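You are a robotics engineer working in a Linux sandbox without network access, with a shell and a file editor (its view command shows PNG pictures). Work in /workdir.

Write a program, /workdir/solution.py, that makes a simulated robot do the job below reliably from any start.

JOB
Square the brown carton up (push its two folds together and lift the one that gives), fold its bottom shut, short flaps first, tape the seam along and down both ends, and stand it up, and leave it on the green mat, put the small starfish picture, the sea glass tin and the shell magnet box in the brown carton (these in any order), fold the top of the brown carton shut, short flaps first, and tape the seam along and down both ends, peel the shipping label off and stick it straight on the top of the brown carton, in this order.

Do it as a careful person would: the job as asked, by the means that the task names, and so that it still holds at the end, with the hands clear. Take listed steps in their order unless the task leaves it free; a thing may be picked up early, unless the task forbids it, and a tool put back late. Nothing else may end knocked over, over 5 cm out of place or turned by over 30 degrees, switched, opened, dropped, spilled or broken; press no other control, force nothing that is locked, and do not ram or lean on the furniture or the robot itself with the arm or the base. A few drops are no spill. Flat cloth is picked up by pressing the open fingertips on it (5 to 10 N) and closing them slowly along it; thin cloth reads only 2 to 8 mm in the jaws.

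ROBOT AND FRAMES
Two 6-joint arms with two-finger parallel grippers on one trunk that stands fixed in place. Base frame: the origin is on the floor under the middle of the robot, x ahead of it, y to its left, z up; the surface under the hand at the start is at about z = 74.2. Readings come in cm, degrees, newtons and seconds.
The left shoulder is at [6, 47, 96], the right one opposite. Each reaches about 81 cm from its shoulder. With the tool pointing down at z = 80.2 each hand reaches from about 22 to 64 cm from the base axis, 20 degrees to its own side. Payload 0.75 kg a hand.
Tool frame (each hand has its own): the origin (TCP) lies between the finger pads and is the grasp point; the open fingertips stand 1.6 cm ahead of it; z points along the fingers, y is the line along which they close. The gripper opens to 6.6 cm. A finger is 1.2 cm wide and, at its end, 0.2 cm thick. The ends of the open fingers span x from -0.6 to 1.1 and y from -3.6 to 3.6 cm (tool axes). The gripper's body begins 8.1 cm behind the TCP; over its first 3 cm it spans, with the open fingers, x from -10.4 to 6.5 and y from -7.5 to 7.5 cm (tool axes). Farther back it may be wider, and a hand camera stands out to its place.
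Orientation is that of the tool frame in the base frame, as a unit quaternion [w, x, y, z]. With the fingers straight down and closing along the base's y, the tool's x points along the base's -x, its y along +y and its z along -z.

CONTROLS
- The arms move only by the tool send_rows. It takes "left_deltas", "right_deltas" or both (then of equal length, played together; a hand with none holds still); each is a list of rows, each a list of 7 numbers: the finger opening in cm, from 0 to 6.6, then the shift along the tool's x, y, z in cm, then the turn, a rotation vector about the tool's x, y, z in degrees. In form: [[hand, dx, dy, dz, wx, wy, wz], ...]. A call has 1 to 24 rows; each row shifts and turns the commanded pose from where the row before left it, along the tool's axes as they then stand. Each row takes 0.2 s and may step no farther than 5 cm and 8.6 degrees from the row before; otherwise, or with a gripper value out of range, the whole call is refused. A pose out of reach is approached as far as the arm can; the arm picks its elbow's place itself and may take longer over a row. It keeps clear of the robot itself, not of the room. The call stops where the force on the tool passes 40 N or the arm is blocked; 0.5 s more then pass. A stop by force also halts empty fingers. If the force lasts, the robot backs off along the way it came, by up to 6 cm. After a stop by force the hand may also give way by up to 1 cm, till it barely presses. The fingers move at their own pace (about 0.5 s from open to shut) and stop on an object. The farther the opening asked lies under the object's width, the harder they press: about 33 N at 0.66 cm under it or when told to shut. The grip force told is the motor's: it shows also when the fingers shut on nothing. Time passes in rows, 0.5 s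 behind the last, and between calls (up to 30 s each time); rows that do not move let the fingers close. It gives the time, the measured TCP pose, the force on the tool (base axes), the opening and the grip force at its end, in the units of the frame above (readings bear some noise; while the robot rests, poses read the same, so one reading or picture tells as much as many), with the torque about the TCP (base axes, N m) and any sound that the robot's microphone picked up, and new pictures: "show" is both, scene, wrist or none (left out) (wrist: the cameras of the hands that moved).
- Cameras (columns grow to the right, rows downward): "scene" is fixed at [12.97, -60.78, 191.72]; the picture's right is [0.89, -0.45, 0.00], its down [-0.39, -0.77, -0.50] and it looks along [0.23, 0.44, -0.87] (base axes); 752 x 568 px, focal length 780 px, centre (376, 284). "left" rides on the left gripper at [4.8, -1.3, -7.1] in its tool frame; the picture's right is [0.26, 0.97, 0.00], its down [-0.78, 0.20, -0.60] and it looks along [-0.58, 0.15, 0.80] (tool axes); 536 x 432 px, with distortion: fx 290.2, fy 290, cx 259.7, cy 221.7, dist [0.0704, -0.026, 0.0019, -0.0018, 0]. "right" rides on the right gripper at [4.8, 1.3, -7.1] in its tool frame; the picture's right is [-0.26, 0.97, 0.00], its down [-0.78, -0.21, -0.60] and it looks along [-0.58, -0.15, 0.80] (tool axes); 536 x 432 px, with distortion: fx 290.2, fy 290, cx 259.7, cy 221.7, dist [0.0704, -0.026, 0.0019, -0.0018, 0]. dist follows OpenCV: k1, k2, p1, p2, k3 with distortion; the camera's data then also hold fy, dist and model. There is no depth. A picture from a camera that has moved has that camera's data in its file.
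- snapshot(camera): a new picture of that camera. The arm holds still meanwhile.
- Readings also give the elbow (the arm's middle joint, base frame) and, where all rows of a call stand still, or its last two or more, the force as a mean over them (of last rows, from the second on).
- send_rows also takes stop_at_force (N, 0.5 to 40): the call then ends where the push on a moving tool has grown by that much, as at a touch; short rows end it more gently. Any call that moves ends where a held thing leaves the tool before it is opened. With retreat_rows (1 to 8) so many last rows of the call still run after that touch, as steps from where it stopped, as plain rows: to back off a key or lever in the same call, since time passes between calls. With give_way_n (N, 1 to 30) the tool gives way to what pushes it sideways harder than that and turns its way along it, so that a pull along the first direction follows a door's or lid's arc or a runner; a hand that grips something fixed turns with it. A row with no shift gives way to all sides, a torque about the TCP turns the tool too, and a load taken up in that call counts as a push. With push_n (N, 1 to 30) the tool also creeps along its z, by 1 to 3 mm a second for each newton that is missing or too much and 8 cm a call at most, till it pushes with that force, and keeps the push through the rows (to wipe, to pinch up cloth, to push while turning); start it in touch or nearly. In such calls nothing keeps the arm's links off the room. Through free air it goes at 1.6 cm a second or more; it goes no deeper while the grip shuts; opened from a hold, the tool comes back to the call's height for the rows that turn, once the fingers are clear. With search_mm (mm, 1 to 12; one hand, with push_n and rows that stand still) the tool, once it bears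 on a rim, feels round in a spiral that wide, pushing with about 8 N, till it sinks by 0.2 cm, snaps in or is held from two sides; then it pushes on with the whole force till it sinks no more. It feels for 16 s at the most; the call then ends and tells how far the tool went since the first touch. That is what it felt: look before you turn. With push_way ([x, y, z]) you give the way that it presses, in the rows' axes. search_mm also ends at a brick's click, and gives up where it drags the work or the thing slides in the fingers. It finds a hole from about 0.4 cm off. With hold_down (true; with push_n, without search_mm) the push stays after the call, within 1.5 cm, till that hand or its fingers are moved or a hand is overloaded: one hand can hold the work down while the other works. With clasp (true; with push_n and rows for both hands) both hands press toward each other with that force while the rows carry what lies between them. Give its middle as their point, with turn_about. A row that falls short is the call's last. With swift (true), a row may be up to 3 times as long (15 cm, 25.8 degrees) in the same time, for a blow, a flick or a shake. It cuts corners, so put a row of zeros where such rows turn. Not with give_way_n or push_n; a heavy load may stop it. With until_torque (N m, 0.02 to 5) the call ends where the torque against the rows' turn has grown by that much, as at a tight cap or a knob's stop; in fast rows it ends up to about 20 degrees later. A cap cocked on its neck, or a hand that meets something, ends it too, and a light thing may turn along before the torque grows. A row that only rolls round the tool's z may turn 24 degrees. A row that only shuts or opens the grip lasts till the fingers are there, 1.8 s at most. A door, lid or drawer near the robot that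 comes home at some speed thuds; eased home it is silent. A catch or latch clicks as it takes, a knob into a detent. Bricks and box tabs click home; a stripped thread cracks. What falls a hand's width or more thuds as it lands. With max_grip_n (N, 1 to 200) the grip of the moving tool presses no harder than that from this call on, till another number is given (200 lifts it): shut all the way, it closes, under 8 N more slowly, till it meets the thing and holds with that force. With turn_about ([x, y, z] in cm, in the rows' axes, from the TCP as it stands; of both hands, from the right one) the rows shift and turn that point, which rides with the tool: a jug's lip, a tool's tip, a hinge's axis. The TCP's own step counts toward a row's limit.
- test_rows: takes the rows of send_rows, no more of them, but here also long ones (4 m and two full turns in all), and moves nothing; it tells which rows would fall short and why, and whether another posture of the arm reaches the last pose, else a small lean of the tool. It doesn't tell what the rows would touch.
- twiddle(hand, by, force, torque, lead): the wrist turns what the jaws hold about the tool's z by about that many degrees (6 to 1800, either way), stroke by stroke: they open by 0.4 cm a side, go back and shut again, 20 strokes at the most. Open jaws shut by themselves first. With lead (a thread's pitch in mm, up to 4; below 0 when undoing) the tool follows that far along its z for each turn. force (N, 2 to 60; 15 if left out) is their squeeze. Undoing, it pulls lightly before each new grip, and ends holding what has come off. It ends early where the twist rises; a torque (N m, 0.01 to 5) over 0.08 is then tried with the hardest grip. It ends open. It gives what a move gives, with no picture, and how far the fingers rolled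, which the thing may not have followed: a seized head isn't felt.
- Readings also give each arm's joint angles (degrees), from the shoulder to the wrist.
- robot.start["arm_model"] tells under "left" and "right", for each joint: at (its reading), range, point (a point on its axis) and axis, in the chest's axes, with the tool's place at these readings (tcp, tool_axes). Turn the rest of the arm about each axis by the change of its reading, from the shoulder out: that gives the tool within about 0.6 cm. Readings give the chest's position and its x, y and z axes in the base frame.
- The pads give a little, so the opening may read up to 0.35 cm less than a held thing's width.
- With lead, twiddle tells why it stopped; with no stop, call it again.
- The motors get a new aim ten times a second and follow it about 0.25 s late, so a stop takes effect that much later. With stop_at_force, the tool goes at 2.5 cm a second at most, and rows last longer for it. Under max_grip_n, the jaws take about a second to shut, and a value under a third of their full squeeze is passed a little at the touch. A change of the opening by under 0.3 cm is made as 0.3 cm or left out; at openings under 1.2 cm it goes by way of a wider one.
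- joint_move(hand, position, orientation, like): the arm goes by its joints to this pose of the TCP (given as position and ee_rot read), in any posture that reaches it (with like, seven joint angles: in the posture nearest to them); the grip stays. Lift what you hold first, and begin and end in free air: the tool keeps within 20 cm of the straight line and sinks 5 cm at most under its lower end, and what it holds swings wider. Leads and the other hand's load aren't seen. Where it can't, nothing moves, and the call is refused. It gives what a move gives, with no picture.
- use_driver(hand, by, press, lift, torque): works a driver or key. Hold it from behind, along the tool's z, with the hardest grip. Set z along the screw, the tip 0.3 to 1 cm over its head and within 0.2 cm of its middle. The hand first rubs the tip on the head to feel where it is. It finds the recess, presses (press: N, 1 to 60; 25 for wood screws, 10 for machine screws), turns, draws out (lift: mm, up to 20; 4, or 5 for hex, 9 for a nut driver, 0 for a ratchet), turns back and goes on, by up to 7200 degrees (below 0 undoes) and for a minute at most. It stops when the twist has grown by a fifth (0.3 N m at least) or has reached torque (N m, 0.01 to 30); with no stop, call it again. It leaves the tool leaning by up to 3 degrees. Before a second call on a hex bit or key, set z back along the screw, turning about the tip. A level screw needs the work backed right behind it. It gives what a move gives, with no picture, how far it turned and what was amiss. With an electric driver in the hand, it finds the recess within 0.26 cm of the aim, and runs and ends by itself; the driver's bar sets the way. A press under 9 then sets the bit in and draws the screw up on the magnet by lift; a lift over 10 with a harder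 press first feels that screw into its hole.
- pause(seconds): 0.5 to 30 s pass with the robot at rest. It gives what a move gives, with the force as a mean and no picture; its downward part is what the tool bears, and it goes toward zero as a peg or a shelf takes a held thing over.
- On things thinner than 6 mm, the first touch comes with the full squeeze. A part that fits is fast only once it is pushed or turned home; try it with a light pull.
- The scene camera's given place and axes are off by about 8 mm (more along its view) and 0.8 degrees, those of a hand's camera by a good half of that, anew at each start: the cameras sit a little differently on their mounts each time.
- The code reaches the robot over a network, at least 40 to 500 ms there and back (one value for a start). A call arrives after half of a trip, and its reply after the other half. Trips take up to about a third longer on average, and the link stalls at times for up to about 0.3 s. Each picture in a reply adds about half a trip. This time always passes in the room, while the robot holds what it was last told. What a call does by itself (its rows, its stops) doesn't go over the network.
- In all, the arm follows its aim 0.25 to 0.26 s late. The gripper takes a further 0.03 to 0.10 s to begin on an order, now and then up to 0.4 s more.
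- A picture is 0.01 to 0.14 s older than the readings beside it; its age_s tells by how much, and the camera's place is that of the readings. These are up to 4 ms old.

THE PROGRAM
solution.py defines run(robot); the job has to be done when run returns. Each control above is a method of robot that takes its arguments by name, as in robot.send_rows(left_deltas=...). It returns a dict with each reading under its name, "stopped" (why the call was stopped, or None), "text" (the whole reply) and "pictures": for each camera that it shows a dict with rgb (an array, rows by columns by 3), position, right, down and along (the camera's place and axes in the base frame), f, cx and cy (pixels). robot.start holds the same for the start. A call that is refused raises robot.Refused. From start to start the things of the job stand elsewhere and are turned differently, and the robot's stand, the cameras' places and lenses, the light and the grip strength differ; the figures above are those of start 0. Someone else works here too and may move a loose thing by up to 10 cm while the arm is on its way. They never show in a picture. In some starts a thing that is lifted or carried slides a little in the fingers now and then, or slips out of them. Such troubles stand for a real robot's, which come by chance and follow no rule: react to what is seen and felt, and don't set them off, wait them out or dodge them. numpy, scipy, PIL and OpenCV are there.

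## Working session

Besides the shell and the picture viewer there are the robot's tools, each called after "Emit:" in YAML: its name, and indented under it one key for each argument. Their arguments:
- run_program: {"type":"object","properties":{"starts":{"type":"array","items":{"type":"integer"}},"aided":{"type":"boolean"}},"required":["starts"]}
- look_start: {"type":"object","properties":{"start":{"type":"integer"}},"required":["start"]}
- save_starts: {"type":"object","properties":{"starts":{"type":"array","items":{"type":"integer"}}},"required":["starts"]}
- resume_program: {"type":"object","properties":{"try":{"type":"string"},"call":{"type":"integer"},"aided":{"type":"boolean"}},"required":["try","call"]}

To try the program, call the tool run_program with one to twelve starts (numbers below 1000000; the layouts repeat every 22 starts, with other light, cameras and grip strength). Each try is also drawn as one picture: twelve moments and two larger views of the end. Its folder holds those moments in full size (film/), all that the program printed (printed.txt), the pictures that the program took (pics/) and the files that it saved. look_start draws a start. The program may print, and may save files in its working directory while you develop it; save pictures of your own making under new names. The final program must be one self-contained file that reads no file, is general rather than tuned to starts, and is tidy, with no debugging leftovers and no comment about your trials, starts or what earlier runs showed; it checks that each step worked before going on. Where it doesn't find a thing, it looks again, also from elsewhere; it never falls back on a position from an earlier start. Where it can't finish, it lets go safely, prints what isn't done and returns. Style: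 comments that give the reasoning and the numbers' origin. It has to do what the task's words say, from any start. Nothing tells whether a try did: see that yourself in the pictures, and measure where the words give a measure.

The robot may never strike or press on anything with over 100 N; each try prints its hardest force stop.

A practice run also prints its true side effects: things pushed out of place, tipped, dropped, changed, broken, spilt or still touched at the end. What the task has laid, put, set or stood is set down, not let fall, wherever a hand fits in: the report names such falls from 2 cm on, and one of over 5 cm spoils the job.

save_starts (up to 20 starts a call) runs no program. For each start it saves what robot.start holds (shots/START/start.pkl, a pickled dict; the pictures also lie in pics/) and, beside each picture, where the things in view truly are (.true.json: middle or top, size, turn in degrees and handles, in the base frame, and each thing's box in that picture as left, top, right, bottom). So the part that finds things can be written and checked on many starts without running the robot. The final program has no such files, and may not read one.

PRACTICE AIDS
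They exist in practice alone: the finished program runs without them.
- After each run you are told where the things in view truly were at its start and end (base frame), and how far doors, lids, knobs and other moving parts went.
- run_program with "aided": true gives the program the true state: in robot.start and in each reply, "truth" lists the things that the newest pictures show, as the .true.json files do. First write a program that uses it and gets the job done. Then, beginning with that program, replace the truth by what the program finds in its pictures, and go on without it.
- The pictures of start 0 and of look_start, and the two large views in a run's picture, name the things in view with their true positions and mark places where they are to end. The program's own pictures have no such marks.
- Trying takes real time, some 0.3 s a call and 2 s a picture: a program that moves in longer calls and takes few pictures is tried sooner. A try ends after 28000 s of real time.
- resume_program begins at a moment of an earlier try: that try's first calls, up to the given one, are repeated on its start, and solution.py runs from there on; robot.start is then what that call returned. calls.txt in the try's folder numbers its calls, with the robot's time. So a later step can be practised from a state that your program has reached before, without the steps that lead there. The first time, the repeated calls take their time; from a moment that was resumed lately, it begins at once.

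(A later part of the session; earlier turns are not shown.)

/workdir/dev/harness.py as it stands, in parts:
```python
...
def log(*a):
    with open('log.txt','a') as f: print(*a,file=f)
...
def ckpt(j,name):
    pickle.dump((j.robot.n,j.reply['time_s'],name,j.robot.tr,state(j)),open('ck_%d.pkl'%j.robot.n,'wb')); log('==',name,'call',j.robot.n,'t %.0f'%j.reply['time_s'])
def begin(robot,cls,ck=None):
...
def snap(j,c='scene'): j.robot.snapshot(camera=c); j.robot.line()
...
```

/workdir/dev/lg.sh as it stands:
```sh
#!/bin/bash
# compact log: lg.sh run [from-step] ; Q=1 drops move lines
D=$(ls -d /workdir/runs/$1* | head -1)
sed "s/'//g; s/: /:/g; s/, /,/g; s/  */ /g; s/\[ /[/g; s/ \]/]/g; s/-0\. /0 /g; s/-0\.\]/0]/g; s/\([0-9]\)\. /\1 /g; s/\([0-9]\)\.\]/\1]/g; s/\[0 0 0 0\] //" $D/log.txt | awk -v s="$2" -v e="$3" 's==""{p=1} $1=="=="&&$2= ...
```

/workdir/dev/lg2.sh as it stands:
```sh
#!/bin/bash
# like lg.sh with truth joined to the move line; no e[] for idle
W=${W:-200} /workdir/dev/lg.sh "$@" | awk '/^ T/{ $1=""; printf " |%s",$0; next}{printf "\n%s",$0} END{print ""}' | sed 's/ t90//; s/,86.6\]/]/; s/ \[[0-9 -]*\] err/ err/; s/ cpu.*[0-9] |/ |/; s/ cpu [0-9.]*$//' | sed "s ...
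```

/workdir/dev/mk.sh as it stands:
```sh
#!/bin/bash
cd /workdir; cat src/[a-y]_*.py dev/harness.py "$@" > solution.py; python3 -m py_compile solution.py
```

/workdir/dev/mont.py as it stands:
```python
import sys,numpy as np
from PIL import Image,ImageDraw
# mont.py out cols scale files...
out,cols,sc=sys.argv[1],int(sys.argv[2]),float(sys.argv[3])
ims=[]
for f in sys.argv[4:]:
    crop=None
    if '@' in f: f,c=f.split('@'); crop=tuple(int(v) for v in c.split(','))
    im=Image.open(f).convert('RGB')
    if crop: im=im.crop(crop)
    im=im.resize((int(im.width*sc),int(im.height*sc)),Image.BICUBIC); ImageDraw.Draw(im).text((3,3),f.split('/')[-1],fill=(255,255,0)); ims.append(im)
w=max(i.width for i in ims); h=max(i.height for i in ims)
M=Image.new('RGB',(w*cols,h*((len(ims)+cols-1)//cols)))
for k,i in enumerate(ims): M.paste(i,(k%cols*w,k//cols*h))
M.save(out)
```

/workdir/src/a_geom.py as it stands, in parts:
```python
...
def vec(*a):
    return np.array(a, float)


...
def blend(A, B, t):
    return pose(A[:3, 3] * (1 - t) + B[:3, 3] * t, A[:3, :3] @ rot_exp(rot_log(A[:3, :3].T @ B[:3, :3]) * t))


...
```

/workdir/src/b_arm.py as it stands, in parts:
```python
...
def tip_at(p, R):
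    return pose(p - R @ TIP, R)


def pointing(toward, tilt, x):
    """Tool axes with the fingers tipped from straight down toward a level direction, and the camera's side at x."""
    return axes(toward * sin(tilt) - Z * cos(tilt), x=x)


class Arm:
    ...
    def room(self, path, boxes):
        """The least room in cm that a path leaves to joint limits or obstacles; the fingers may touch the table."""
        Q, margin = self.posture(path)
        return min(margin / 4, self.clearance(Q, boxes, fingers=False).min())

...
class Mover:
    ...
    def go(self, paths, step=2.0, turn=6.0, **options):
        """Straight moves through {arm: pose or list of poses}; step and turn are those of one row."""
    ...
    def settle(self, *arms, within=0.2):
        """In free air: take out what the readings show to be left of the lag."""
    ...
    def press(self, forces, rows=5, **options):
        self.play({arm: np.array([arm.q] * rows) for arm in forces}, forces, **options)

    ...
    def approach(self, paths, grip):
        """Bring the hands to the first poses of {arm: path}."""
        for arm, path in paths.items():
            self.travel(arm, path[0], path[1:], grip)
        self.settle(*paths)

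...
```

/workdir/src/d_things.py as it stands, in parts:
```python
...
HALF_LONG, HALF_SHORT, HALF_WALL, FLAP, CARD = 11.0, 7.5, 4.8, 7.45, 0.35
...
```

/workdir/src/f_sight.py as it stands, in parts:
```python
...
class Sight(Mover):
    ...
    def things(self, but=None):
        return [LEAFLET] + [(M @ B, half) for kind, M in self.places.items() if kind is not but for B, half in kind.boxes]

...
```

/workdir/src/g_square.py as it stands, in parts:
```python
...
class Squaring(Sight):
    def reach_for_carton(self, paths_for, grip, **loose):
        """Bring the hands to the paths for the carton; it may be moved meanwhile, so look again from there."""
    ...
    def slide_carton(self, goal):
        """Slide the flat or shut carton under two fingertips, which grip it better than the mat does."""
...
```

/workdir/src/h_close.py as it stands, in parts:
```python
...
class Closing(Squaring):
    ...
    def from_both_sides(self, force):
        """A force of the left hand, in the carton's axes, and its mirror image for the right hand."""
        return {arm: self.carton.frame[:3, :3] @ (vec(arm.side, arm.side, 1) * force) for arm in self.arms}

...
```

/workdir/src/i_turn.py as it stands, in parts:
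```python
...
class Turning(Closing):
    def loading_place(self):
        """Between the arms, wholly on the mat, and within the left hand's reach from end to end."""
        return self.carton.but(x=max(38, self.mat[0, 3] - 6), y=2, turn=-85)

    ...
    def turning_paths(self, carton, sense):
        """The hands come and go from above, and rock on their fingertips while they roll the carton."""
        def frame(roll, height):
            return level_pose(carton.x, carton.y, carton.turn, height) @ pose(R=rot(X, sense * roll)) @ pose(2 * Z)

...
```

```bash
cd /workdir; sed -i 's/ | grep -v/ | sed "s, bb:90,,; s, fb:90,,; s, lb:90,,; s, rb:90,,; s, lw:89,,; s, lw:90,," | grep -v/' dev/lg2.sh; dev/lg2.sh 053 | tail -110
```

```text
resumed /workdir/runs/050_start15/ck_245.pkl tape 0.0
== tape call 245 t 548
 carton [43.8 -4.1] turn -48.9 skew 90 err [0.2 -0.2] turn -0.9 skew 1 agree 0.98 misfit 852 | bt:-2 C[37.9,-9.0] y-48 G[77.5 24.6 -89.9] tw-150,124
257 r[53.5 -15.1 87.4] e[-0.1 0.2 1] F[0 0 -3] g2.2 | bt:-2 C[37.9,-9.0] y-48 G[0.4 -0.3 -0.1] tw-0,0
261 r[53.4 -14.8 86.1] e[0.3 -0.1 -0.3] F[5 0 -6] g2.2 | bt:-2 C[37.9,-9.0] y-48 G[0.4 -0.3 -0.2] tw1,-0
262 r[53.1 -14.5 86.1] e[0.3 -0.1 -0.3] F[4 0 -6] g2.2 | bt:-2 C[37.9,-9.0] y-48 G[0.4 -0.3 -0.1] tw0,0
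263 r[52.9 -14.3 86.1] e[0.3 -0.1 -0.3] F[5 1 -7] g2.2 | bt:-2 C[37.9,-9.0] y-48 G[0.4 -0.2 -0.1] tw1,-0
264 r[52.5 -14.1 86.1] e[0.1 -0.2 -0.3] F[4 1 -7] g2.2 | bt:-2 C[37.9,-9.0] y-48 G[0.4 -0.3 -0.1] tw0,0
265 r[52.3 -13.9 86.1] e[0.2 -0.2 -0.3] F[4 1 -7] g2.2 | bt:-2 C[37.9,-9.0] y-48 G[0.4 -0.2 -0.2] tw1,-0
266 r[52.2 -13.7 86.1] e[0.3 -0.3 -0.3] F[4 0 -6] g2.2 | bt:-2 C[37.9,-9.0] y-48 G[0.4 -0.3 -0.1] tw0,-0
267 r[52.3 -13.6 86] e[0.6 -0.5 -0.4] F[6 -1 -6] g2.2 | bt:-2 C[37.9,-9.0] y-48 G[0.4 -0.2 -0.2] tw1,-0
268 r[52 -13.7 85.8] e[0 -0.2 -0.6] F[5 -3 -6] g2.2 | bt:-2 C[37.9,-9.0] y-48 G[0.4 -0.2 -0.2] tw1,-1
269 r[52 -13.5 87.1] e[0 0 -0.3] F[2 -4 -6] g2.2 | bt:-2 C[37.9,-9.0] y-48 G[0.4 -0.1 -0.1] tw2,-0
270 !! heard:rip,rip
270 r[52.1 -13.5 91.1] e[0.1 0.1 0] F[4 -4 -8] g2.2 | bt:-2 C[37.9,-9.0] y-48 G[0.4 -0.1 -0.2] tw2,-0
271 r[51.8 -12.9 92.7] e[-0.2 0.7 0.8] F[1 0 -7] g2.2
272 r[51.6 -12.8 93.7] e[-0.3 0.6 0.7] F[5 1 -6] g2.2 | bt:-2 C[37.9,-9.0] y-48 G[0.4 -0.1 -0.1] tw2,-0
273 r[50.8 -12 93] e[-0.3 0.5 0] F[4 1 -4] g2.2 | bt:-2 C[37.9,-9.0] y-48 G[0.4 -0.2 -0.1] tw1,-0
274 !! heard:rip
274 r[50.1 -11.2 93] e[-0.3 0.4 0.3] F[4 1 0] g2.2 | bt:-2 C[37.9,-9.0] y-48 G[0.4 -0.2 -0.1] tw-0,-0
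275 !! heard:rip,rip,rip
275 r[44.3 -4.7 92.9] e[-0.5 0.6 0.1] F[3 1 1] g2.2 | bt:-2 C[37.9,-9.0] y-48 G[0.3 -0.2 -0.1] tw1,-0
276 !! heard:rip
276 r[43.2 -3.5 92.9] e[-0.6 0.6 0.2] F[3 1 1] g2.2 | bt:-2 C[37.9,-9.0] y-48 G[0.3 -0.2 -0.1] tw0,-0
277 r[43.3 -3.6 93] e[-0.5 0.5 0.2] F[0 3 0] g2.2 | bt:-2 C[37.9,-9.0] y-48 G[0.4 -0.2 -0.1] tw-1,-0
278 l[39.1 1.8 92.5] e[0 0.2 -0.1] F[0 0 -1] g6.6 | bt:-2 C[37.9,-9.0] y-48 G[0.4 -0.1 -0.1] tw-0,0
279 l[36.5 4.5 98.6] e[0 -0.1 0] F[2 -2 0] g6.6 | bt:-2 C[38.0,-8.9] y-48 G[0.3 -0.1 -0.1] tw-0,-1
280 l[48 -0.5 95.8] e[0.1 0 0.4] F[-4 3 -1] g2.2 | C[38.0,-8.9] y-48 G[0.3 -0.0 -0.1] tw0,-0
282 l[47.9 -0.7 92] e[-0.1 -0.1 0.2] F[1 0 1] g0
283 l[47.8 -0.9 92] e[-0.1 -0.4 0.2] F[2 -1 21] g0 | C[38.0,-8.9] y-48 G[0.3 -0.1 -0.0] tw-0,0
 carton [43.9 -4.1] turn -47.6 skew 90 err [0.2 -0.2] turn 0.4 skew 1 agree 0.97 misfit 2731 | C[38.0,-8.9] y-48 G[0.3 -0.0 0.1] tw0,0
286 !! heard:rip,rip
286 r[39.4 0.8 92.9] e[-0.2 0.3 0.3] F[-1 -2 2] g2.2 | C[38.1,-8.8] y-48 G[0.3 -0.2 -0.1] tw-1,-0
287 !! heard:rip,rip
287 r[35.8 4.4 92.5] e[-1 0.8 -0.3] F[-2 -3 1] g2.2 | C[38.2,-8.8] y-48 G[0.4 -0.2 -0.1] tw-1,-0
288 r[35.7 4.4 92.4] e[-0.8 0.5 -0.5] F[-1 -3 -1] g2.2 | C[38.1,-8.8] y-48 G[0.2 -0.2 -0.1] tw-1,-0
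289 !! heard:rip
289 r[35.1 5.1 91.4] e[-0.6 0.2 -1.1] F[0 -5 -4] g2.2 | C[38.3,-8.7] y-48 G[0.2 -0.1 -0.1] tw-0,-0
290 r[34.7 5.9 90.6] e[0 0 -0.2] F[0 -5 -4] g2.2 | C[38.3,-8.7] y-48 G[0.2 0.0 -0.1] tw-0,0
291 r[34.7 5.9 90.5] e[0.1 -0.1 -0.3] F[0 -4 -5] g2.2 | C[38.3,-8.7] y-48 G[0.1 -0.1 -0.0] tw-1,0
292 r[35 5.4 90] e[-0.2 0 -0.8] F[0 6 -6] g2.2 | C[38.3,-8.7] y-48 G[0.1 -0.1 -0.2] tw-0,-0
293 r[35.1 5.3 89.8] e[-0.3 0.1 -1] F[0 8 -6] g2.2 | C[38.3,-8.7] y-48 G[0.1 -0.1 -0.1] tw-0,-0
294 r[35.1 5.3 89.9] e[-0.5 0.4 -0.9] F[-2 8 -4] g2.2 | C[38.2,-8.7] y-48 G[0.1 -0.1 -0.1] tw-1,0
295 r[35.3 5.3 90] e[0 0 -0.6] F[-4 1 -3] g2.2 | C[38.2,-8.7] y-48 G[0.2 -0.1 -0.0] tw-1,0
296 !! heard:rip
296 r[35.2 5.2 84.8] e[0 -0.1 -0.8] F[-5 3 -1] g2.2 | C[38.2,-8.7] y-48 G[0.2 -0.0 -0.1] tw-1,0
297 r[34.3 6.5 85.1] e[-0.3 0.4 -0.3] F[0 5 -4] g2.2 | C[38.3,-8.7] y-48 G[0.3 -0.2 -0.1] tw-1,0
298 r[32.6 8.4 85.9] e[0.1 0.1 -0.3] F[0 -2 -5] g2.2 | C[38.3,-8.7] y-48 G[0.2 -0.3 0.0] tw-1,1
299 r[30.4 10.7 86.8] e[-0.1 0.2 0] F[0 -5 -4] g2.2 | C[38.3,-8.7] y-48 G[0.3 -0.2 -0.1] tw-1,1
300 !! heard:snap
300 r[28.6 12.8 87.3] e[0.1 0.1 -0.1] F[0 -6 -4] g2.2 | C[38.3,-8.7] y-48 G[0.2 -0.2 -0.1] tw-1,0
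301 l[47.9 -0.6 92.4] e[-0.1 -0.1 -0.2] F[0 0 -1] g0
302 l[46.7 6.1 98.1] e[0 -0.2 -0.3] F[4 -3 0] g0 r[28.5 12.9 97.6] e[0 0.2 -0.8] F[0 0 -7] g2.2 | C[38.3,-8.7] y-48 G[0.3 -0.3 -0.1] tw-2,0
303 r[50.6 -11 98] e[0.3 0.1 0.4] F[-3 -1 -4] g2.2 | C[38.3,-8.7] y-48 G[0.4 -0.3 -0.2] tw-0,-1
304 r[55.6 -16.7 98.8] e[0.3 0 0.4] F[-4 -2 -6] g2.2 | C[38.3,-8.7] y-48 G[0.4 -0.3 -0.2] tw-1,-0
== back call 304 t 676
311 r[59.5 -46.7 79.2] e[0.2 -0.1 0.8] F[0 -1 -1] g2.2 | C[38.3,-8.7] y-48 G[0.3 0.2 -0.2] tw-0,-2
313 r[59.4 -46.5 77.2] e[0.1 0.1 0.3] F[-1 0 2] g2.2 | C[38.3,-8.7] y-48 G[0.3 0.1 -0.2] tw-0,-1
314 r[42 -43.5 74.7] e[-0.1 -0.1 -0.2] F[-1 0 1] g5 | C[38.3,-8.7] y-48
315 r[41.9 -43.5 83.4] e[-0.3 0 -0.4] F[-1 0 -2] g5
 carton [44.2 -4.0] turn -47.3 skew 90 err [0.2 -0.3] turn 0.7 skew 1 agree 0.98 misfit 1239 | C[38.3,-8.7] y-48
== turn call 321 t 716
 carton [44.2 -4.0] turn -47.4 skew 90 err [0.2 -0.3] turn 0.6 skew 1 agree 0.98 misfit 912 | C[38.3,-8.7] y-48
341 l[42.8 4.3 97.8] e[0 0.1 0.1] F[0 -1 -1] g0 r[45.5 -12.3 97.6] e[-0.2 -0.1 -0.1] F[4 3 0] g0
342 l[42.8 4.5 91.9] e[0 0.3 0.2] F[0 0 1] g0 r[45.6 -12.3 91.9] e[0 -0.1 0.1] F[0 0 2] g0
343 l[42.9 4.5 91.8] e[0.1 0.3 0] F[-2 2 9] g0 r[45.6 -12.3 91.8] e[0 -0.1 0.1] F[1 1 9] g0
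344 l[45.6 9.4 91.9] e[-0.2 0 0.1] F[2 -2 3] g0 r[38.6 -6.1 91.8] e[0.6 -0.7 0] F[1 -7 8] g0 | C[34.3,0.2] y-79
345 l[45.7 9.6 92.2] e[0 0.2 -0.3] F[0 0 -1] g0 r[38.1 -5.6 92.2] e[0.1 -0.3 -0.4] F[0 0 -3] g0 | C[34.1,0.5] y-80
346 l[45.9 9.6 97.5] e[0.2 0.2 -0.3] F[0 0 -2] g0 r[37.9 -5.5 97.3] e[-0.1 -0.2 -0.5] F[0 -1 -2] g0
 carton [41.7 1.4] turn -79.6 skew 90 err [0.1 -0.3] turn 0.4 skew 1 agree 0.97 misfit 1030
 carton [41.7 1.4] turn -79.7 skew 90 err [0.1 -0.4] turn 0.3 skew 1 agree 0.98 misfit 998
356 l[44.8 9.1 97.8] e[-0.1 0.1 0.1] F[0 0 -1] g0 r[38.5 -6.2 98] e[0 0.1 0.2] F[1 1 -1] g0
357 l[44.9 9.1 92.2] e[0 0 0.4] F[0 0 1] g0 r[38.5 -6.1 92.4] e[0 0.3 0.6] F[1 1 2] g0
358 l[44.8 9.1 91.8] e[-0.1 0.1 0.1] F[2 0 8] g0 r[38.5 -6.2 91.8] e[-0.1 0.1 0.1] F[0 0 14] g0 | C[34.0,0.5] y-80
359 l[45.2 9.2 91.8] e[-0.5 -0.1 0.1] F[-6 5 10] g0 r[38.3 -5.9 91.8] e[0.3 -0.5 0] F[0 -6 6] g0 | bt:2 C[34.1,0.9] y-81
360 l[45.7 9.6 92.4] e[-0.1 0.2 -0.1] F[0 0 -2] g0 r[37.9 -5.2 92.7] e[-0.1 0.1 0.2] F[0 0 -1] g0 | bt:2 C[34.0,1.3] y-83
361 l[45.8 9.4 97.6] e[0 0.1 -0.2] F[0 0 -2] g0 r[37.9 -5.2 98] e[-0.1 0.1 0.3] F[0 0 -2] g0
 carton [41.6 1.8] turn -82.7 skew 90 err [0.1 -0.3] turn 0.3 skew 1 agree 0.97 misfit 1141
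 carton [41.7 1.8] turn -83.1 skew 90 err [0.2 -0.3] turn -0.1 skew 1 agree 0.97 misfit 1533
373 l[42 16.4 91.1] e[0.3 0.1 0.4] F[-3 0 0] g6.6 r[42 -12.7 90.8] e[0.2 -0.1 0.1] F[3 1 -1] g6.6
374 l[42.2 16.5 85.1] e[0.5 0.2 0.3] F[0 -1 1] g6.6 r[42.1 -12.5 85.2] e[0.3 0.1 0.5] F[2 0 1] g6.6
377 l[42 13.8 84.9] e[0 0 0.1] F[-2 2 1] g6.6 r[41.4 -10.2 84.8] e[-0.1 -0.1 0] F[-3 -2 1] g6.6 | bt:2 C[34.0,1.2] y-82
378 l[42 13.6 84.9] e[0.1 -0.2 0.1] F[-4 12 0] g6.6 r[41.5 -10 84.8] e[0 0.1 0] F[-2 -12 1] g6.6 | C[34.0,1.1] y-83
379 l[40.9 12.6 94.7] e[-0.4 -0.8 0.3] F[-2 3 3] g6.6 r[41.8 -8.8 94.1] e[-0.4 0.8 2.4] F[-6 -8 17] g6.4 | bt:7 ft:-7 C[34.8,1.8] y-83
380 l[38.6 12.4 94.3] e[-0.6 -0.8 0.2] F[0 0 -2] g6.6 r[43.5 -8.2 93.6] e[-0.9 1.2 1.7] F[-1 0 6] g6.5 | bt:12 ft:-2 C[38.7,2.2] y-78
381 STOP stopped in row 20 (left hand):the force on the tool passed its limit at 40 N (the readings are from after the stop); the commande
381 l[40.5 11.7 91.5] e[1.8 -1.8 8.6] F[-1 -1 5] g6.6 r[43.5 -8.7 83.8] e[-1.3 1.1 0.9] F[1 1 -2] g6.6 | bt:12 ft:-2 C[39.4,2.5] y-78 t91
 File "solution.py",line 410,in go
 self.play(tracks,**options)
 File "solution.py",line 390,in play
 raise (Shortfall if "blocked" in stopped else Trouble)("the arm was stopped:" + stopped)
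<run_path>.Trouble:the arm was stopped:stopped in row 20 (left hand):the force on the tool passed its limit at 40 N (the readings are from after the stop); the commanded pose is now the measured one
```

```bash
cd /workdir; ls runs/053_start15/pics | grep png | tr '\n' ' '; ls runs/053_start15/film; grep -A1 '^37[7-9]\|^38' runs/053_start15/log.txt | cut -c1-200; python3 dev/mont.py tmp/m.png 3 0.8 runs/053_start15/pics/*left.png runs/053_start15/pics/*right.png $(ls runs/053_start15/film/* | tail -4)
```

```text
302_scene.png 332_scene.png 371_scene.png 375_left.png 380_right.png 391_scene.png 399_scene.png 406_scene.png 414_scene.png 423_scene.png 00_545s.png
01_569s.png
02_599s.png
03_659s.png
04_694s.png
05_716s.png
06_755s.png
07_762s.png
08_775s.png
09_795s.png
10_815s.png
11_840s.png
377  l[42.  13.8 84.9] e[0.  0.  0.1] F[-2  2  1] g6.6 r[ 41.4 -10.2  84.8] e[-0.1 -0.1  0. ] F[-3 -2  1] g6.6
    T bb:90 bt:2 fb:90 lb:90 lw:89 rb:90 C[34.0, 1.2, 86.6] y-82 t90
378  l[42.  13.6 84.9] e[ 0.1 -0.2  0.1] F[-4 12  0] g6.6 r[ 41.5 -10.   84.8] e[-0.   0.1  0. ] F[ -2 -12   1] g6.6
    T bb:90 fb:90 lb:90 lw:89 rb:90 C[34.0, 1.1, 86.6] y-83 t90
379  l[40.9 12.6 94.7] e[-0.4 -0.8  0.3] F[-2  3  3] g6.6 r[41.8 -8.8 94.1] e[-0.4  0.8  2.4] F[-6 -8 17] g6.4
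    T bb:90 bt:7 fb:90 ft:-7 lb:90 lw:89 rb:90 C[34.8, 1.8, 86.6] y-83 t90
380  l[38.6 12.4 94.3] e[-0.6 -0.8  0.2] F[ 0  0 -2] g6.6 r[43.5 -8.2 93.6] e[-0.9  1.2  1.7] F[-1  0  6] g6.5
    T bb:90 bt:12 fb:90 ft:-2 lb:90 lw:89 rb:90 C[38.7, 2.2, 86.6] y-78 t90
381 STOP stopped in row 20 (left hand): the force on the tool passed its limit at 40 N (the readings are from after the stop); the commande
381  l[40.5 11.7 91.5] e[ 1.8 -1.8  8.6] F[-1 -1  5] g6.6 r[43.5 -8.7 83.8] e[-1.3  1.1  0.9] F[ 1  1 -2] g6.6
    T bb:90 bt:12 fb:90 ft:-2 lb:90 lw:89 rb:90 C[39.4, 2.5, 86.6] y-78 t91
```

View /workdir/tmp/m.png

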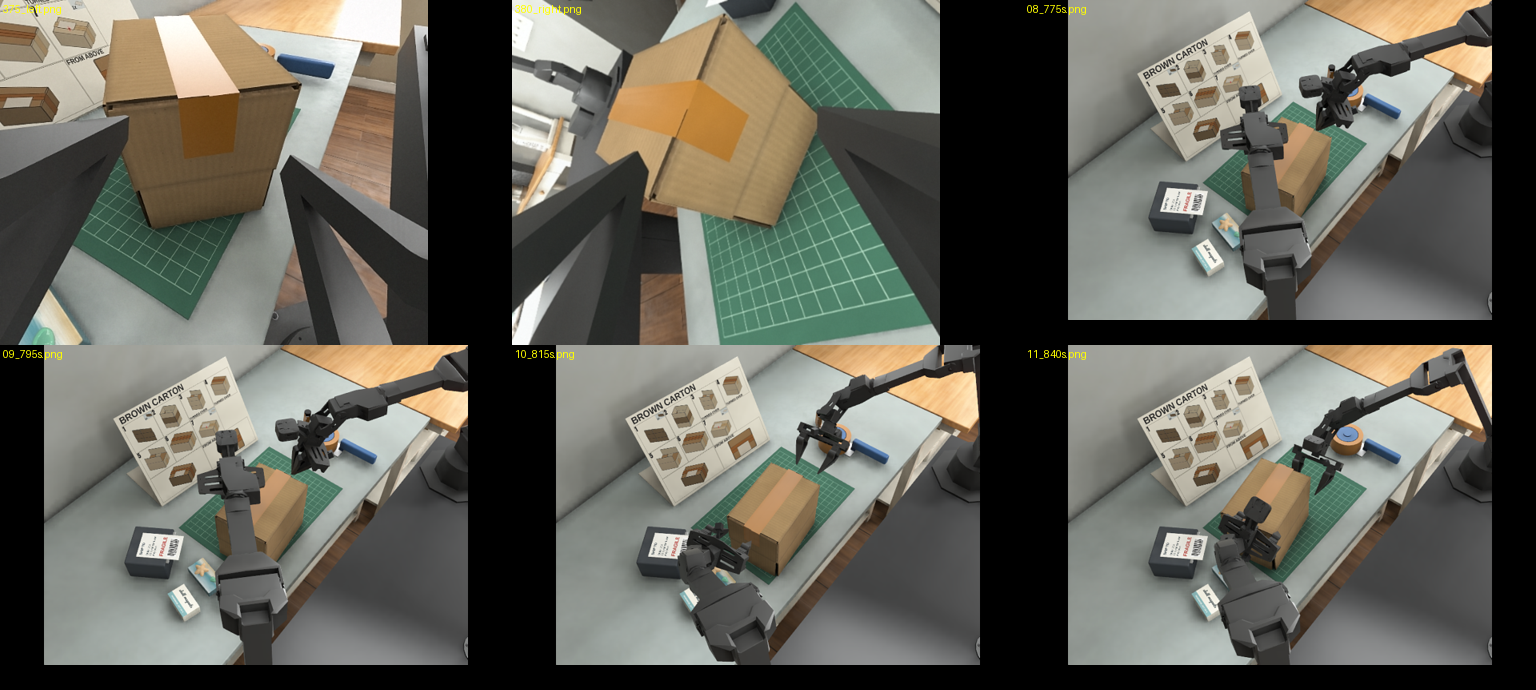

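```bash
cd /workdir; sed -i 's/; s\/,86.6\\]\/\]\///' dev/lg2.sh; grep -c 86.6 dev/lg2.sh; cat > dev/z1.py <<'E'
def run(robot):
    j=begin(robot,Turning,'053'); L,R=j.arms
    j.slide_carton(j.loading_place()); ckpt(j,'clasp')
    def paths_for(carton):
        options = [j.turning_paths(carton, sense) for sense in (1, -1)]
        return max(options, key=lambda paths: min(arm.room(path, j.things()) for arm, path in paths.items()))
    paths=j.reach_for_carton(paths_for,6.6)
    j.go({a:p[1] for a,p in paths.items()},1.5); j.settle(L,R); j.go({a:p[2] for a,p in paths.items()},0.5); j.press(j.from_both_sides((12,0,0)))
    snap(j); snap(j,'left'); snap(j,'right')
    for k in range(1,9):
        j.go({a:blend(p[2],p[3],k/8) for a,p in paths.items()},0.6)
    snap(j)
E
dev/mk.sh dev/z1.py
```

```text
0
```

Emit:
resume_program:
  try: "053_start15"
  call: 321
  aided: true

```text
start 15: the program ran to its end; ended at 810 s after 59 calls; force stops 0; side effects: order carton right is still touched; order carton left is still touched; order carton does not stay where it was left; picture: runs/054_start15/film.png
truly, at the start (base frame, cm): brown carton middle [44.1, -5.3, 74.4], turned -108.0 degrees; green mat top [47.8, -6.5, 74.2], turned -90.0 degrees; small starfish picture middle [44.9, 22.7, 75.6], turned -11.0 degrees; brown carton inside top [40.1, -4.0, 82.0], turned -108.0 degrees; sea glass tin middle [34.0, 24.7, 75.8], turned -68.0 degrees; shell magnet box middle [43.9, 32.1, 75.6], turned 165.0 degrees; shipping label middle [58.0, 25.9, 81.5], turned -56.0 degrees; brown carton front bottom flap middle [35.9, -2.6, 74.4], turned to 0.0 degrees (shut 90.0, open 0.0); brown carton left bottom flap middle [37.3, 0.6, 75.0], turned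 to 0.0 degrees (shut 90.0, open 0.0); brown carton back bottom flap middle [31.3, -16.9, 75.3], turned to 0.0 degrees (shut 90.0, open 0.0); brown carton left wall middle [45.2, -1.9, 75.0], turned to 2.0 degrees (shut 90.0, open 0.0); brown carton back wall middle [39.5, -19.5, 75.3], turned to 178.0 degrees (shut 90.0, open 0.0); brown carton front top flap middle [52.3, -7.9, 74.4], turned to 0.0 degrees (shut 90.0, open 0.0); brown carton left top flap middle [53.0, -4.4, 75.0], turned to 0.0 degrees (shut 90.0, open 0.0); brown carton back top flap middle [47.7, -22.2, 75.3], turned to 0.0 degrees (shut 90.0, open 0.0); label feeder middle [60.1, 27.3, 77.7], turned -56.0 degrees
truly, at the end (base frame, cm): brown carton middle [34.1, 1.0, 88.9], turned -82.0 degrees; small starfish picture middle [44.9, 22.7, 75.6], turned -11.0 degrees; brown carton inside top [41.7, 2.0, 93.1], turned -82.0 degrees; sea glass tin middle [34.0, 24.7, 75.8], turned -68.0 degrees; shell magnet box middle [43.9, 32.1, 75.6], turned 165.0 degrees; shipping label middle [58.0, 25.9, 81.5], turned -56.0 degrees; brown carton left wall middle [40.1, 13.1, 89.0], turned to 89.2 degrees (shut 90.0, open 0.0); brown carton right wall middle [43.3, -9.1, 88.7], turned to 89.2 degrees (shut 90.0, open 0.0); brown carton right bottom flap middle [42.8, -5.4, 93.2], turned to 89.9 degrees (shut 90.0, open 0.0); brown carton left bottom flap middle [40.6, 9.2, 93.4], turned to 89.9 degrees (shut 90.0, open 0.0); brown carton left top flap middle [40.1, 13.2, 80.8], turned to 0.0 degrees (shut 90.0, open 0.0); brown carton right top flap middle [43.3, -9.0, 80.5], turned to -0.0 degrees (shut 90.0, open 0.0); brown carton back bottom flap middle [45.6, 2.4, 93.7], turned to 90.2 degrees (shut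 90.0, open 0.0); brown carton front bottom flap middle [37.9, 1.5, 93.7], turned to 90.2 degrees (shut 90.0, open 0.0); brown carton back wall middle [49.3, 3.0, 88.9], turned to 90.8 degrees (shut 90.0, open 0.0); brown carton front top flap middle [34.1, 1.1, 80.2], turned to -0.6 degrees (shut 90.0, open 0.0)
truly, parts that move: brown carton front bottom flap turns from 90 (shut) to 0 (open) degrees: 0 at the start, 0 to 90.3 on the way, 90.2 at the end; brown carton left bottom flap turns from 90 (shut) to 0 (open) degrees: 0 at the start, 0 to 90 on the way, 89.9 at the end; brown carton back bottom flap turns from 90 (shut) to 0 (open) degrees: 0 at the start, 0 to 90.3 on the way, 90.2 at the end; brown carton left wall turns from 90 (shut) to 0 (open) degrees: 2 at the start, 2 to 89.3 on the way, 89.2 at the end; brown carton back wall turns from 90 (shut) to 0 (open) degrees: 178 at the start, 90.7 to 178 on the way, 90.8 at the end; brown carton front top flap turns from 90 (shut) to 0 (open) degrees: 0 at the start, -0.7 to 0 on the way, -0.6 at the end; brown carton left top flap turns from 90 (shut) to 0 (open) degrees: 0 at the start, 0 to 0 on the way, 0 at the end; brown carton back top flap turns from 90 (shut) to 0 (open) degrees: 0 at the start, -2.3 to 1.5 on the way, 1.4 at the end
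```

```bash
cd /workdir; dev/lg2.sh 054 clasp; python3 dev/mont.py tmp/m.png 2 1 runs/054_start15/pics/*left.png runs/054_start15/pics/*right.png
```

```text
== clasp call 352 t 767
 carton [41.9 1.7] turn -82.4 skew 90 err [0.2 -0.3] turn -0.4 skew 1 agree 0.97 misfit 1519
362 l[41.5 16.1 90.8] e[-0.1 -0.1 0] F[1 0 -1] g6.6 r[42 -12.8 90.7] e[-0.1 -0.1 -0.1] F[-3 -1 1] g6.6
363 l[41.8 16.1 85] e[0.2 -0.1 0.2] F[0 -1 2] g6.6 r[42.1 -13 84.8] e[0 -0.3 0.1] F[1 1 1] g6.6
367 l[41.9 13.8 84.8] e[0 0.1 0] F[-3 1 2] g6.6 r[41.8 -10.5 84.6] e[0 -0.3 -0.2] F[-3 -2 0] g6.6
368 l[42 13.5 84.9] e[0 -0.2 0.2] F[-2 12 1] g6.6 r[41.9 -10.1 84.7] e[0.1 0.1 -0.1] F[0 -11 2] g6.6 | C[34.1,0.9,86.6] y-82
372 l[42 13.5 85.9] e[0 -0.2 0.1] F[0 10 -2] g6.6 r[41.9 -10.1 85.3] e[0.1 0.1 -0.5] F[2 -10 -2] g6.6 | C[34.2,0.9,86.6] y-82
373 l[42 13.4 86.9] e[0.1 -0.2 0.1] F[0 8 -2] g6.6 r[41.9 -10.1 86.4] e[0.1 0.1 -0.4] F[1 -10 -2] g6.6 | C[34.1,0.9,86.6] y-82
374 l[42 13.5 87.8] e[0 -0.2 0] F[2 8 -3] g6.6 r[41.9 -10.1 87.5] e[0.1 0.1 -0.4] F[0 -10 -3] g6.6
375 l[41.9 13.4 88.8] e[-0.1 -0.2 -0.1] F[-1 9 -2] g6.6 r[42 -10.1 88.5] e[0.2 0.1 -0.4] F[1 -11 -1] g6.6 | C[34.2,0.9,86.6] y-82
376 l[41.9 13.4 89.9] e[0 -0.2 -0.1] F[-1 10 -2] g6.6 r[42 -10.1 89.4] e[0.2 0.1 -0.5] F[1 -8 -2] g6.6 | C[34.1,0.9,86.6] y-82
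377 l[41.7 13.4 90.9] e[-0.2 -0.3 -0.2] F[0 8 -2] g6.6 r[42 -10 90.5] e[0.2 0.2 -0.5] F[0 -8 -2] g6.6 | C[34.1,1.0,86.8] y-82
378 l[41.7 13.4 91.8] e[-0.2 -0.2 -0.2] F[-2 8 -3] g6.6 r[42 -10 91.5] e[0.2 0.2 -0.6] F[1 -8 -3] g6.6 | C[34.1,1.0,87.8] y-82
379 l[41.7 13.4 92.8] e[-0.2 -0.2 -0.3] F[-1 7 -4] g6.6 r[42.1 -9.9 92.6] e[0.3 0.2 -0.5] F[1 -7 -2] g6.6 | C[34.1,1.0,88.8] y-82
```

```bash
cd /workdir; cat > dev/z1.py <<'E'
def run(robot):
    j=begin(robot,Turning,'054'); L,R=j.arms
    def P(arm,pitch,z,out,off):
        inward=arm.side*X
        return j.carton.frame@tip_at(-inward*(HALF_LONG+CARD+out)+vec(0,off*arm.side,z)-0.85*pointing(inward,90-pitch,Z)[:,0]*np.sign(pitch),pointing(inward,90-pitch,Z))
    j.approach({a:[P(a,35,6,3,0),P(a,35,-2,0,0)] for a in j.arms},6.6)
    for grip,pitch,z,off,F in ((0,35,-1,0,10),(6.6,12,0.5,0,10),(3,35,-1,0,10),(6.6,35,-1,0,10),(6.6,35,-1,1.65,10),(6.6,35,-1,0,20)):
        log('--',grip,pitch,z,off,F); L.grip=R.grip=grip
        j.robot.quiet=True
        j.go({a:P(a,pitch,z,2,off) for a in j.arms},1.5); j.settle(L,R); j.go({a:P(a,pitch,z,0,off) for a in j.arms},0.5); j.press(j.from_both_sides((F,0,0)))
        j.robot.quiet=False
        for dz in (1,2.5,0): j.go({a:P(a,pitch,z+dz,0,off) for a in j.arms},0.4)
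        j.robot.quiet=True
        j.go({a:P(a,pitch,z,2,off) for a in j.arms},0.5,push=j.from_both_sides((0,0,0)))
E
dev/mk.sh dev/z1.py
```

```text
(no output)
```

Emit:
resume_program:
  try: "054_start15"
  call: 352
  aided: true

```text
start 15: the program ran to its end; ended at 859 s after 51 calls; force stops 0; side effects: none; picture: runs/055_start15/film.png
truly, at the start (base frame, cm): brown carton middle [44.1, -5.3, 74.4], turned -108.0 degrees; green mat top [47.8, -6.5, 74.2], turned -90.0 degrees; small starfish picture middle [44.9, 22.7, 75.6], turned -11.0 degrees; brown carton inside top [40.1, -4.0, 82.0], turned -108.0 degrees; sea glass tin middle [34.0, 24.7, 75.8], turned -68.0 degrees; shell magnet box middle [43.9, 32.1, 75.6], turned 165.0 degrees; shipping label middle [58.0, 25.9, 81.5], turned -56.0 degrees; brown carton front bottom flap middle [35.9, -2.6, 74.4], turned to 0.0 degrees (shut 90.0, open 0.0); brown carton left bottom flap middle [37.3, 0.6, 75.0], turned to 0.0 degrees (shut 90.0, open 0.0); brown carton back bottom flap middle [31.3, -16.9, 75.3], turned to 0.0 degrees (shut 90.0, open 0.0); brown carton left wall middle [45.2, -1.9, 75.0], turned to 2.0 degrees (shut 90.0, open 0.0); brown carton back wall middle [39.5, -19.5, 75.3], turned to 178.0 degrees (shut 90.0, open 0.0); brown carton front top flap middle [52.3, -7.9, 74.4], turned to 0.0 degrees (shut 90.0, open 0.0); brown carton left top flap middle [53.0, -4.4, 75.0], turned to 0.0 degrees (shut 90.0, open 0.0); brown carton back top flap middle [47.7, -22.2, 75.3], turned to 0.0 degrees (shut 90.0, open 0.0); label feeder middle [60.1, 27.3, 77.7], turned -56.0 degrees
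truly, at the end (base frame, cm): brown carton middle [33.9, 1.0, 86.6], turned -81.0 degrees; green mat top [47.8, -6.5, 74.2], turned -90.0 degrees; brown carton inside top [41.5, 2.1, 90.8], turned -81.0 degrees; shell magnet box middle [43.9, 32.1, 75.6], turned 165.0 degrees; shipping label middle [58.0, 25.9, 81.5], turned -56.0 degrees; brown carton left wall middle [39.9, 13.1, 86.6], turned to 89.1 degrees (shut 90.0, open 0.0); brown carton right wall middle [43.2, -9.0, 86.6], turned to 89.1 degrees (shut 90.0, open 0.0); brown carton left top flap middle [39.9, 13.1, 78.4], turned to 0.0 degrees (shut 90.0, open 0.0); brown carton right top flap middle [43.2, -9.0, 78.4], turned to -0.0 degrees (shut 90.0, open 0.0); brown carton left bottom flap middle [40.4, 9.3, 91.0], turned to 89.8 degrees (shut 90.0, open 0.0); brown carton right bottom flap middle [42.7, -5.2, 91.0], turned to 89.8 degrees (shut 90.0, open 0.0); brown carton front bottom flap middle [37.7, 1.6, 91.4], turned to 90.1 degrees (shut 90.0, open 0.0); brown carton back bottom flap middle [45.4, 2.5, 91.4], turned to 90.0 degrees (shut 90.0, open 0.0); brown carton back wall middle [49.1, 3.1, 86.6], turned to 90.9 degrees (shut 90.0, open 0.0); brown carton front top flap middle [33.9, 1.0, 78.0], turned to -0.5 degrees (shut 90.0, open 0.0); label feeder middle [60.1, 27.3, 77.7], turned -56.0 degrees
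truly, parts that move: brown carton front bottom flap turns from 90 (shut) to 0 (open) degrees: 0 at the start, 0 to 90.2 on the way, 90.1 at the end; brown carton left bottom flap turns from 90 (shut) to 0 (open) degrees: 0 at the start, 0 to 90 on the way, 89.8 at the end; brown carton back bottom flap turns from 90 (shut) to 0 (open) degrees: 0 at the start, 0 to 90.3 on the way, 90 at the end; brown carton left wall turns from 90 (shut) to 0 (open) degrees: 2 at the start, 2 to 89.2 on the way, 89.1 at the end; brown carton back wall turns from 90 (shut) to 0 (open) degrees: 178 at the start, 90.8 to 178 on the way, 90.9 at the end; brown carton front top flap turns from 90 (shut) to 0 (open) degrees: 0 at the start, -0.7 to 0 on the way, -0.5 at the end; brown carton left top flap turns from 90 (shut) to 0 (open) degrees: 0 at the start, 0 to 0 on the way, 0 at the end; brown carton back top flap turns from 90 (shut) to 0 (open) degrees: 0 at the start, 0 to 1.7 on the way, 1.7 at the end
```

```bash
cd /workdir; dev/lg2.sh 055
```

```text
resumed /workdir/runs/054_start15/ck_352.pkl clasp 0.4
-- 0 35 -1 0 10
363 l[40.2 13.3 85.8] e[0 -0.2 -0.1] F[0 8 -2] g0 r[43.2 -10 85.4] e[-0.1 0.1 -0.5] F[1 -10 -2] g0 | C[34.1,0.9,86.6] y-82
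364 l[40.1 13.3 87.1] e[-0.2 -0.1 -0.3] F[-2 9 -3] g0 r[43.2 -9.9 86.8] e[-0.1 0.1 -0.6] F[1 -9 -3] g0 | C[34.1,1.0,86.6] y-82
365 l[40.3 13.2 85.2] e[0.1 -0.2 0.2] F[0 9 0] g0 r[43.3 -9.9 84.8] e[0 0.1 -0.1] F[2 -9 2] g0 | C[34.1,0.9,86.6] y-82
-- 6.6 12 0.5 0 10
370 l[40.4 13 87.2] e[0.2 -0.1 -0.1] F[2 10 -2] g6.5 r[43.5 -9.7 86.4] e[0.2 0 -0.9] F[4 -10 -4] g6.6 | C[34.2,0.9,87.2] y-82
371 l[40.4 13.1 88.6] e[0.1 -0.1 -0.1] F[2 9 -3] g6.5 r[43.5 -9.7 87.9] e[0.2 0 -0.8] F[4 -9 -3] g6.6 | C[34.2,0.9,88.8] y-81
372 l[40.4 13.1 86.4] e[0.1 -0.1 0.1] F[-5 17 3] g6.5 r[43.4 -9.7 86.1] e[0.1 0.1 -0.2] F[-3 -17 4] g6.6 | C[34.1,0.9,86.6] y-82
-- 3 35 -1 0 10
378 l[40.3 13.3 85.8] e[0.1 -0.1 -0.1] F[-2 10 -2] g3 r[43.3 -9.9 85.9] e[0 0.1 0] F[2 -10 -2] g3 | C[33.9,0.9,86.6] y-82
379 l[40.3 13.4 87.3] e[0 -0.1 -0.1] F[-1 8 -2] g3 r[43.3 -9.8 87.3] e[0 0.2 -0.1] F[1 -8 -3] g3
380 l[40.4 13.3 85.2] e[0.2 -0.1 0.3] F[1 8 1] g3 r[43.3 -9.9 85.2] e[0 0.1 0.2] F[0 -8 1] g3 | C[33.9,0.8,86.6] y-82
-- 6.6 35 -1 0 10
385 l[40.3 13.3 86] e[0.1 -0.2 0.1] F[0 9 -2] g6.6 r[43.3 -9.9 85.9] e[0 0.1 0] F[1 -9 -2] g6.6
386 l[40.3 13.3 87.3] e[0 -0.1 -0.1] F[-2 10 -1] g6.6 r[43.2 -9.9 87.1] e[-0.1 0.1 -0.3] F[1 -11 -2] g6.6 | C[33.9,0.9,86.6] y-82
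387 l[40.5 13.3 85.3] e[0.2 -0.2 0.4] F[0 8 2] g6.6 r[43.6 -9.9 85.3] e[0.3 0.1 0.4] F[2 -9 2] g6.6 | C[33.9,0.8,86.6] y-82
-- 6.6 35 -1 1.65 10
392 l[41.9 13.5 85.8] e[0 -0.2 -0.1] F[-1 7 -2] g6.6 r[41.7 -10.2 85.9] e[0 0.1 0] F[1 -9 -2] g6.6 | C[33.9,0.9,86.6] y-82
393 l[42 13.5 87.4] e[0.1 -0.2 0] F[-1 8 -3] g6.6 r[41.8 -10.1 87.4] e[0.1 0.1 -0.1] F[0 -8 -2] g6.6
394 l[42 13.5 85.4] e[0.2 -0.2 0.5] F[0 8 2] g6.6 r[41.8 -10.1 85.3] e[0.2 0.1 0.4] F[2 -10 1] g6.6
-- 6.6 35 -1 0 20
400 l[40.2 13.3 85.7] e[0 -0.2 -0.2] F[-2 17 -2] g6.6 r[43.4 -9.9 85.3] e[0.1 0.2 -0.6] F[2 -17 -2] g6.6 | C[33.9,0.9,86.6] y-81
401 l[40.2 13.3 87.2] e[0 -0.2 -0.2] F[-2 18 -2] g6.6 r[43.5 -9.8 86.9] e[0.2 0.2 -0.5] F[3 -18 -2] g6.6 | C[33.9,0.9,86.6] y-82
402 l[40.4 13.3 85.3] e[0.2 -0.1 0.4] F[0 15 2] g6.6 r[43.6 -9.8 85] e[0.3 0.2 0.1] F[3 -17 2] g6.6
```

```bash
cd /workdir; cat > dev/z1.py <<'E'
def run(robot):
    j=begin(robot,Turning,'054'); L,R=j.arms
    for sx in (1,-1):
        def P(arm,pitch,z,out,off=0):
            inward=arm.side*X; Rm=pointing(inward,90-pitch,Z*sx)
            return j.carton.frame@tip_at(-inward*(HALF_LONG+CARD+out)+vec(0,off*arm.side,z)-0.85*Rm[:,0]*sx,Rm)
        j.robot.quiet=True
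        j.approach({a:[P(a,30,6,3,0),P(a,18,0,0,0)] for a in j.arms},6.6)
        for pitch,F in ((18,10),(22,10),(26,10),(30,10)):
            log('--',sx,pitch,F); z=0
            j.robot.quiet=True
            j.go({a:P(a,pitch,z,2) for a in j.arms},1.5); j.settle(L,R); j.go({a:P(a,pitch,z,0) for a in j.arms},0.5); j.press(j.from_both_sides((F,0,0)))
            j.robot.quiet=False
            j.go({a:P(a,pitch,z+2.5,0) for a in j.arms},0.4)
            j.robot.quiet=True
            j.go({a:P(a,pitch,z,0) for a in j.arms},0.4)
            j.go({a:P(a,pitch,z,2) for a in j.arms},0.5,push=j.from_both_sides((0,0,0)))
        j.go({a:P(a,30,8,4) for a in j.arms},1.5)
E
dev/mk.sh dev/z1.py
```

```text
(no output)
```

Emit:
resume_program:
  try: "054_start15"
  call: 352
  aided: true

```text
start 15: the program ran to its end; ended at 903 s after 71 calls; force stops 0; side effects: none; picture: runs/056_start15/film.png
truly, at the start (base frame, cm): brown carton middle [44.1, -5.3, 74.4], turned -108.0 degrees; green mat top [47.8, -6.5, 74.2], turned -90.0 degrees; small starfish picture middle [44.9, 22.7, 75.6], turned -11.0 degrees; brown carton inside top [40.1, -4.0, 82.0], turned -108.0 degrees; sea glass tin middle [34.0, 24.7, 75.8], turned -68.0 degrees; shell magnet box middle [43.9, 32.1, 75.6], turned 165.0 degrees; shipping label middle [58.0, 25.9, 81.5], turned -56.0 degrees; brown carton front bottom flap middle [35.9, -2.6, 74.4], turned to 0.0 degrees (shut 90.0, open 0.0); brown carton left bottom flap middle [37.3, 0.6, 75.0], turned to 0.0 degrees (shut 90.0, open 0.0); brown carton back bottom flap middle [31.3, -16.9, 75.3], turned to 0.0 degrees (shut 90.0, open 0.0); brown carton left wall middle [45.2, -1.9, 75.0], turned to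 2.0 degrees (shut 90.0, open 0.0); brown carton back wall middle [39.5, -19.5, 75.3], turned to 178.0 degrees (shut 90.0, open 0.0); brown carton front top flap middle [52.3, -7.9, 74.4], turned to 0.0 degrees (shut 90.0, open 0.0); brown carton left top flap middle [53.0, -4.4, 75.0], turned to 0.0 degrees (shut 90.0, open 0.0); brown carton back top flap middle [47.7, -22.2, 75.3], turned to 0.0 degrees (shut 90.0, open 0.0); label feeder middle [60.1, 27.3, 77.7], turned -56.0 degrees
truly, at the end (base frame, cm): brown carton middle [34.2, 1.0, 86.6], turned -82.0 degrees; small starfish picture middle [44.9, 22.7, 75.6], turned -11.0 degrees; brown carton inside top [41.8, 2.1, 90.8], turned -82.0 degrees; sea glass tin middle [34.0, 24.7, 75.8], turned -68.0 degrees; shell magnet box middle [43.9, 32.1, 75.6], turned 165.0 degrees; shipping label middle [58.0, 25.9, 81.5], turned -56.0 degrees; brown carton left wall middle [40.2, 13.1, 86.6], turned to 89.1 degrees (shut 90.0, open 0.0); brown carton left bottom flap middle [40.7, 9.3, 91.0], turned to 89.8 degrees (shut 90.0, open 0.0); brown carton right wall middle [43.5, -9.0, 86.6], turned to 89.1 degrees (shut 90.0, open 0.0); brown carton right bottom flap middle [43.0, -5.2, 91.0], turned to 89.8 degrees (shut 90.0, open 0.0); brown carton left top flap middle [40.2, 13.1, 78.4], turned to 0.0 degrees (shut 90.0, open 0.0); brown carton front bottom flap middle [38.0, 1.6, 91.4], turned to 90.1 degrees (shut 90.0, open 0.0); brown carton back bottom flap middle [45.7, 2.5, 91.4], turned to 89.9 degrees (shut 90.0, open 0.0); brown carton back wall middle [49.5, 3.1, 86.6], turned to 90.9 degrees (shut 90.0, open 0.0); brown carton front top flap middle [34.2, 1.0, 78.0], turned to -0.6 degrees (shut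 90.0, open 0.0); label feeder middle [60.1, 27.3, 77.7], turned -56.0 degrees
truly, parts that move: brown carton front bottom flap turns from 90 (shut) to 0 (open) degrees: 0 at the start, 0 to 90.2 on the way, 90.1 at the end; brown carton left bottom flap turns from 90 (shut) to 0 (open) degrees: 0 at the start, 0 to 90 on the way, 89.8 at the end; brown carton back bottom flap turns from 90 (shut) to 0 (open) degrees: 0 at the start, 0 to 90.3 on the way, 89.9 at the end; brown carton left wall turns from 90 (shut) to 0 (open) degrees: 2 at the start, 2 to 89.2 on the way, 89.1 at the end; brown carton back wall turns from 90 (shut) to 0 (open) degrees: 178 at the start, 90.8 to 178 on the way, 90.9 at the end; brown carton front top flap turns from 90 (shut) to 0 (open) degrees: 0 at the start, -0.7 to 0 on the way, -0.6 at the end; brown carton left top flap turns from 90 (shut) to 0 (open) degrees: 0 at the start, 0 to 0 on the way, 0 at the end; brown carton back top flap turns from 90 (shut) to 0 (open) degrees: 0 at the start, 0 to 0 on the way, 0 at the end
```

```bash
cd /workdir; dev/lg2.sh 056
```

```text
resumed /workdir/runs/054_start15/ck_352.pkl clasp 0.4
-- 1 18 10
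363 l[40.2 13.2 88] e[-0.1 0 -0.3] F[2 6 -2] g6.6 r[43.2 -9.6 87.8] e[-0.1 0.2 -0.5] F[3 -8 -2] g6.6 | C[34.1,1.0,86.6] y-82
-- 1 22 10
371 l[40.4 13.1 88.3] e[0.2 -0.2 0] F[2 9 -3] g6.6 r[43.6 -9.7 88.4] e[0.3 0.1 0.1] F[3 -9 -2] g6.6 | C[34.1,0.9,86.6] y-82
-- 1 26 10
378 l[40.3 13.2 88.2] e[0 -0.2 -0.1] F[-1 10 -2] g6.6 r[43.3 -9.8 88.3] e[0 0.1 0] F[2 -11 -2] g6.6 | C[34.2,0.9,86.6] y-82
-- 1 30 10
386 l[40.2 13.2 88.3] e[0 -0.2 -0.1] F[-2 9 -2] g6.6 r[43.4 -9.9 88.1] e[0.1 0.1 -0.3] F[2 -10 -3] g6.6
-- -1 18 10
401 l[40.2 13.1 88] e[0 -0.1 -0.3] F[1 7 -3] g6.6 r[43.3 -9.7 87.8] e[0 0.1 -0.5] F[2 -9 -2] g6.6 | C[34.2,1.0,86.6] y-82
-- -1 22 10
408 l[40.2 13.1 88.4] e[-0.1 -0.2 0.1] F[0 9 -2] g6.6 r[43.3 -9.7 88.2] e[0 0.2 -0.1] F[0 -10 -2] g6.6
-- -1 26 10
414 l[40.4 13.2 88.7] e[0.1 -0.1 0.3] F[0 8 -2] g6.6 r[43.2 -9.7 88.2] e[-0.1 0.2 -0.1] F[0 -8 -2] g6.6 | C[34.2,0.9,86.6] y-82
-- -1 30 10
420 l[40.3 13.2 88.4] e[0 -0.2 0.1] F[-1 9 -2] g6.6 r[43.2 -9.8 88.3] e[-0.1 0.1 0] F[0 -8 -2] g6.6
```

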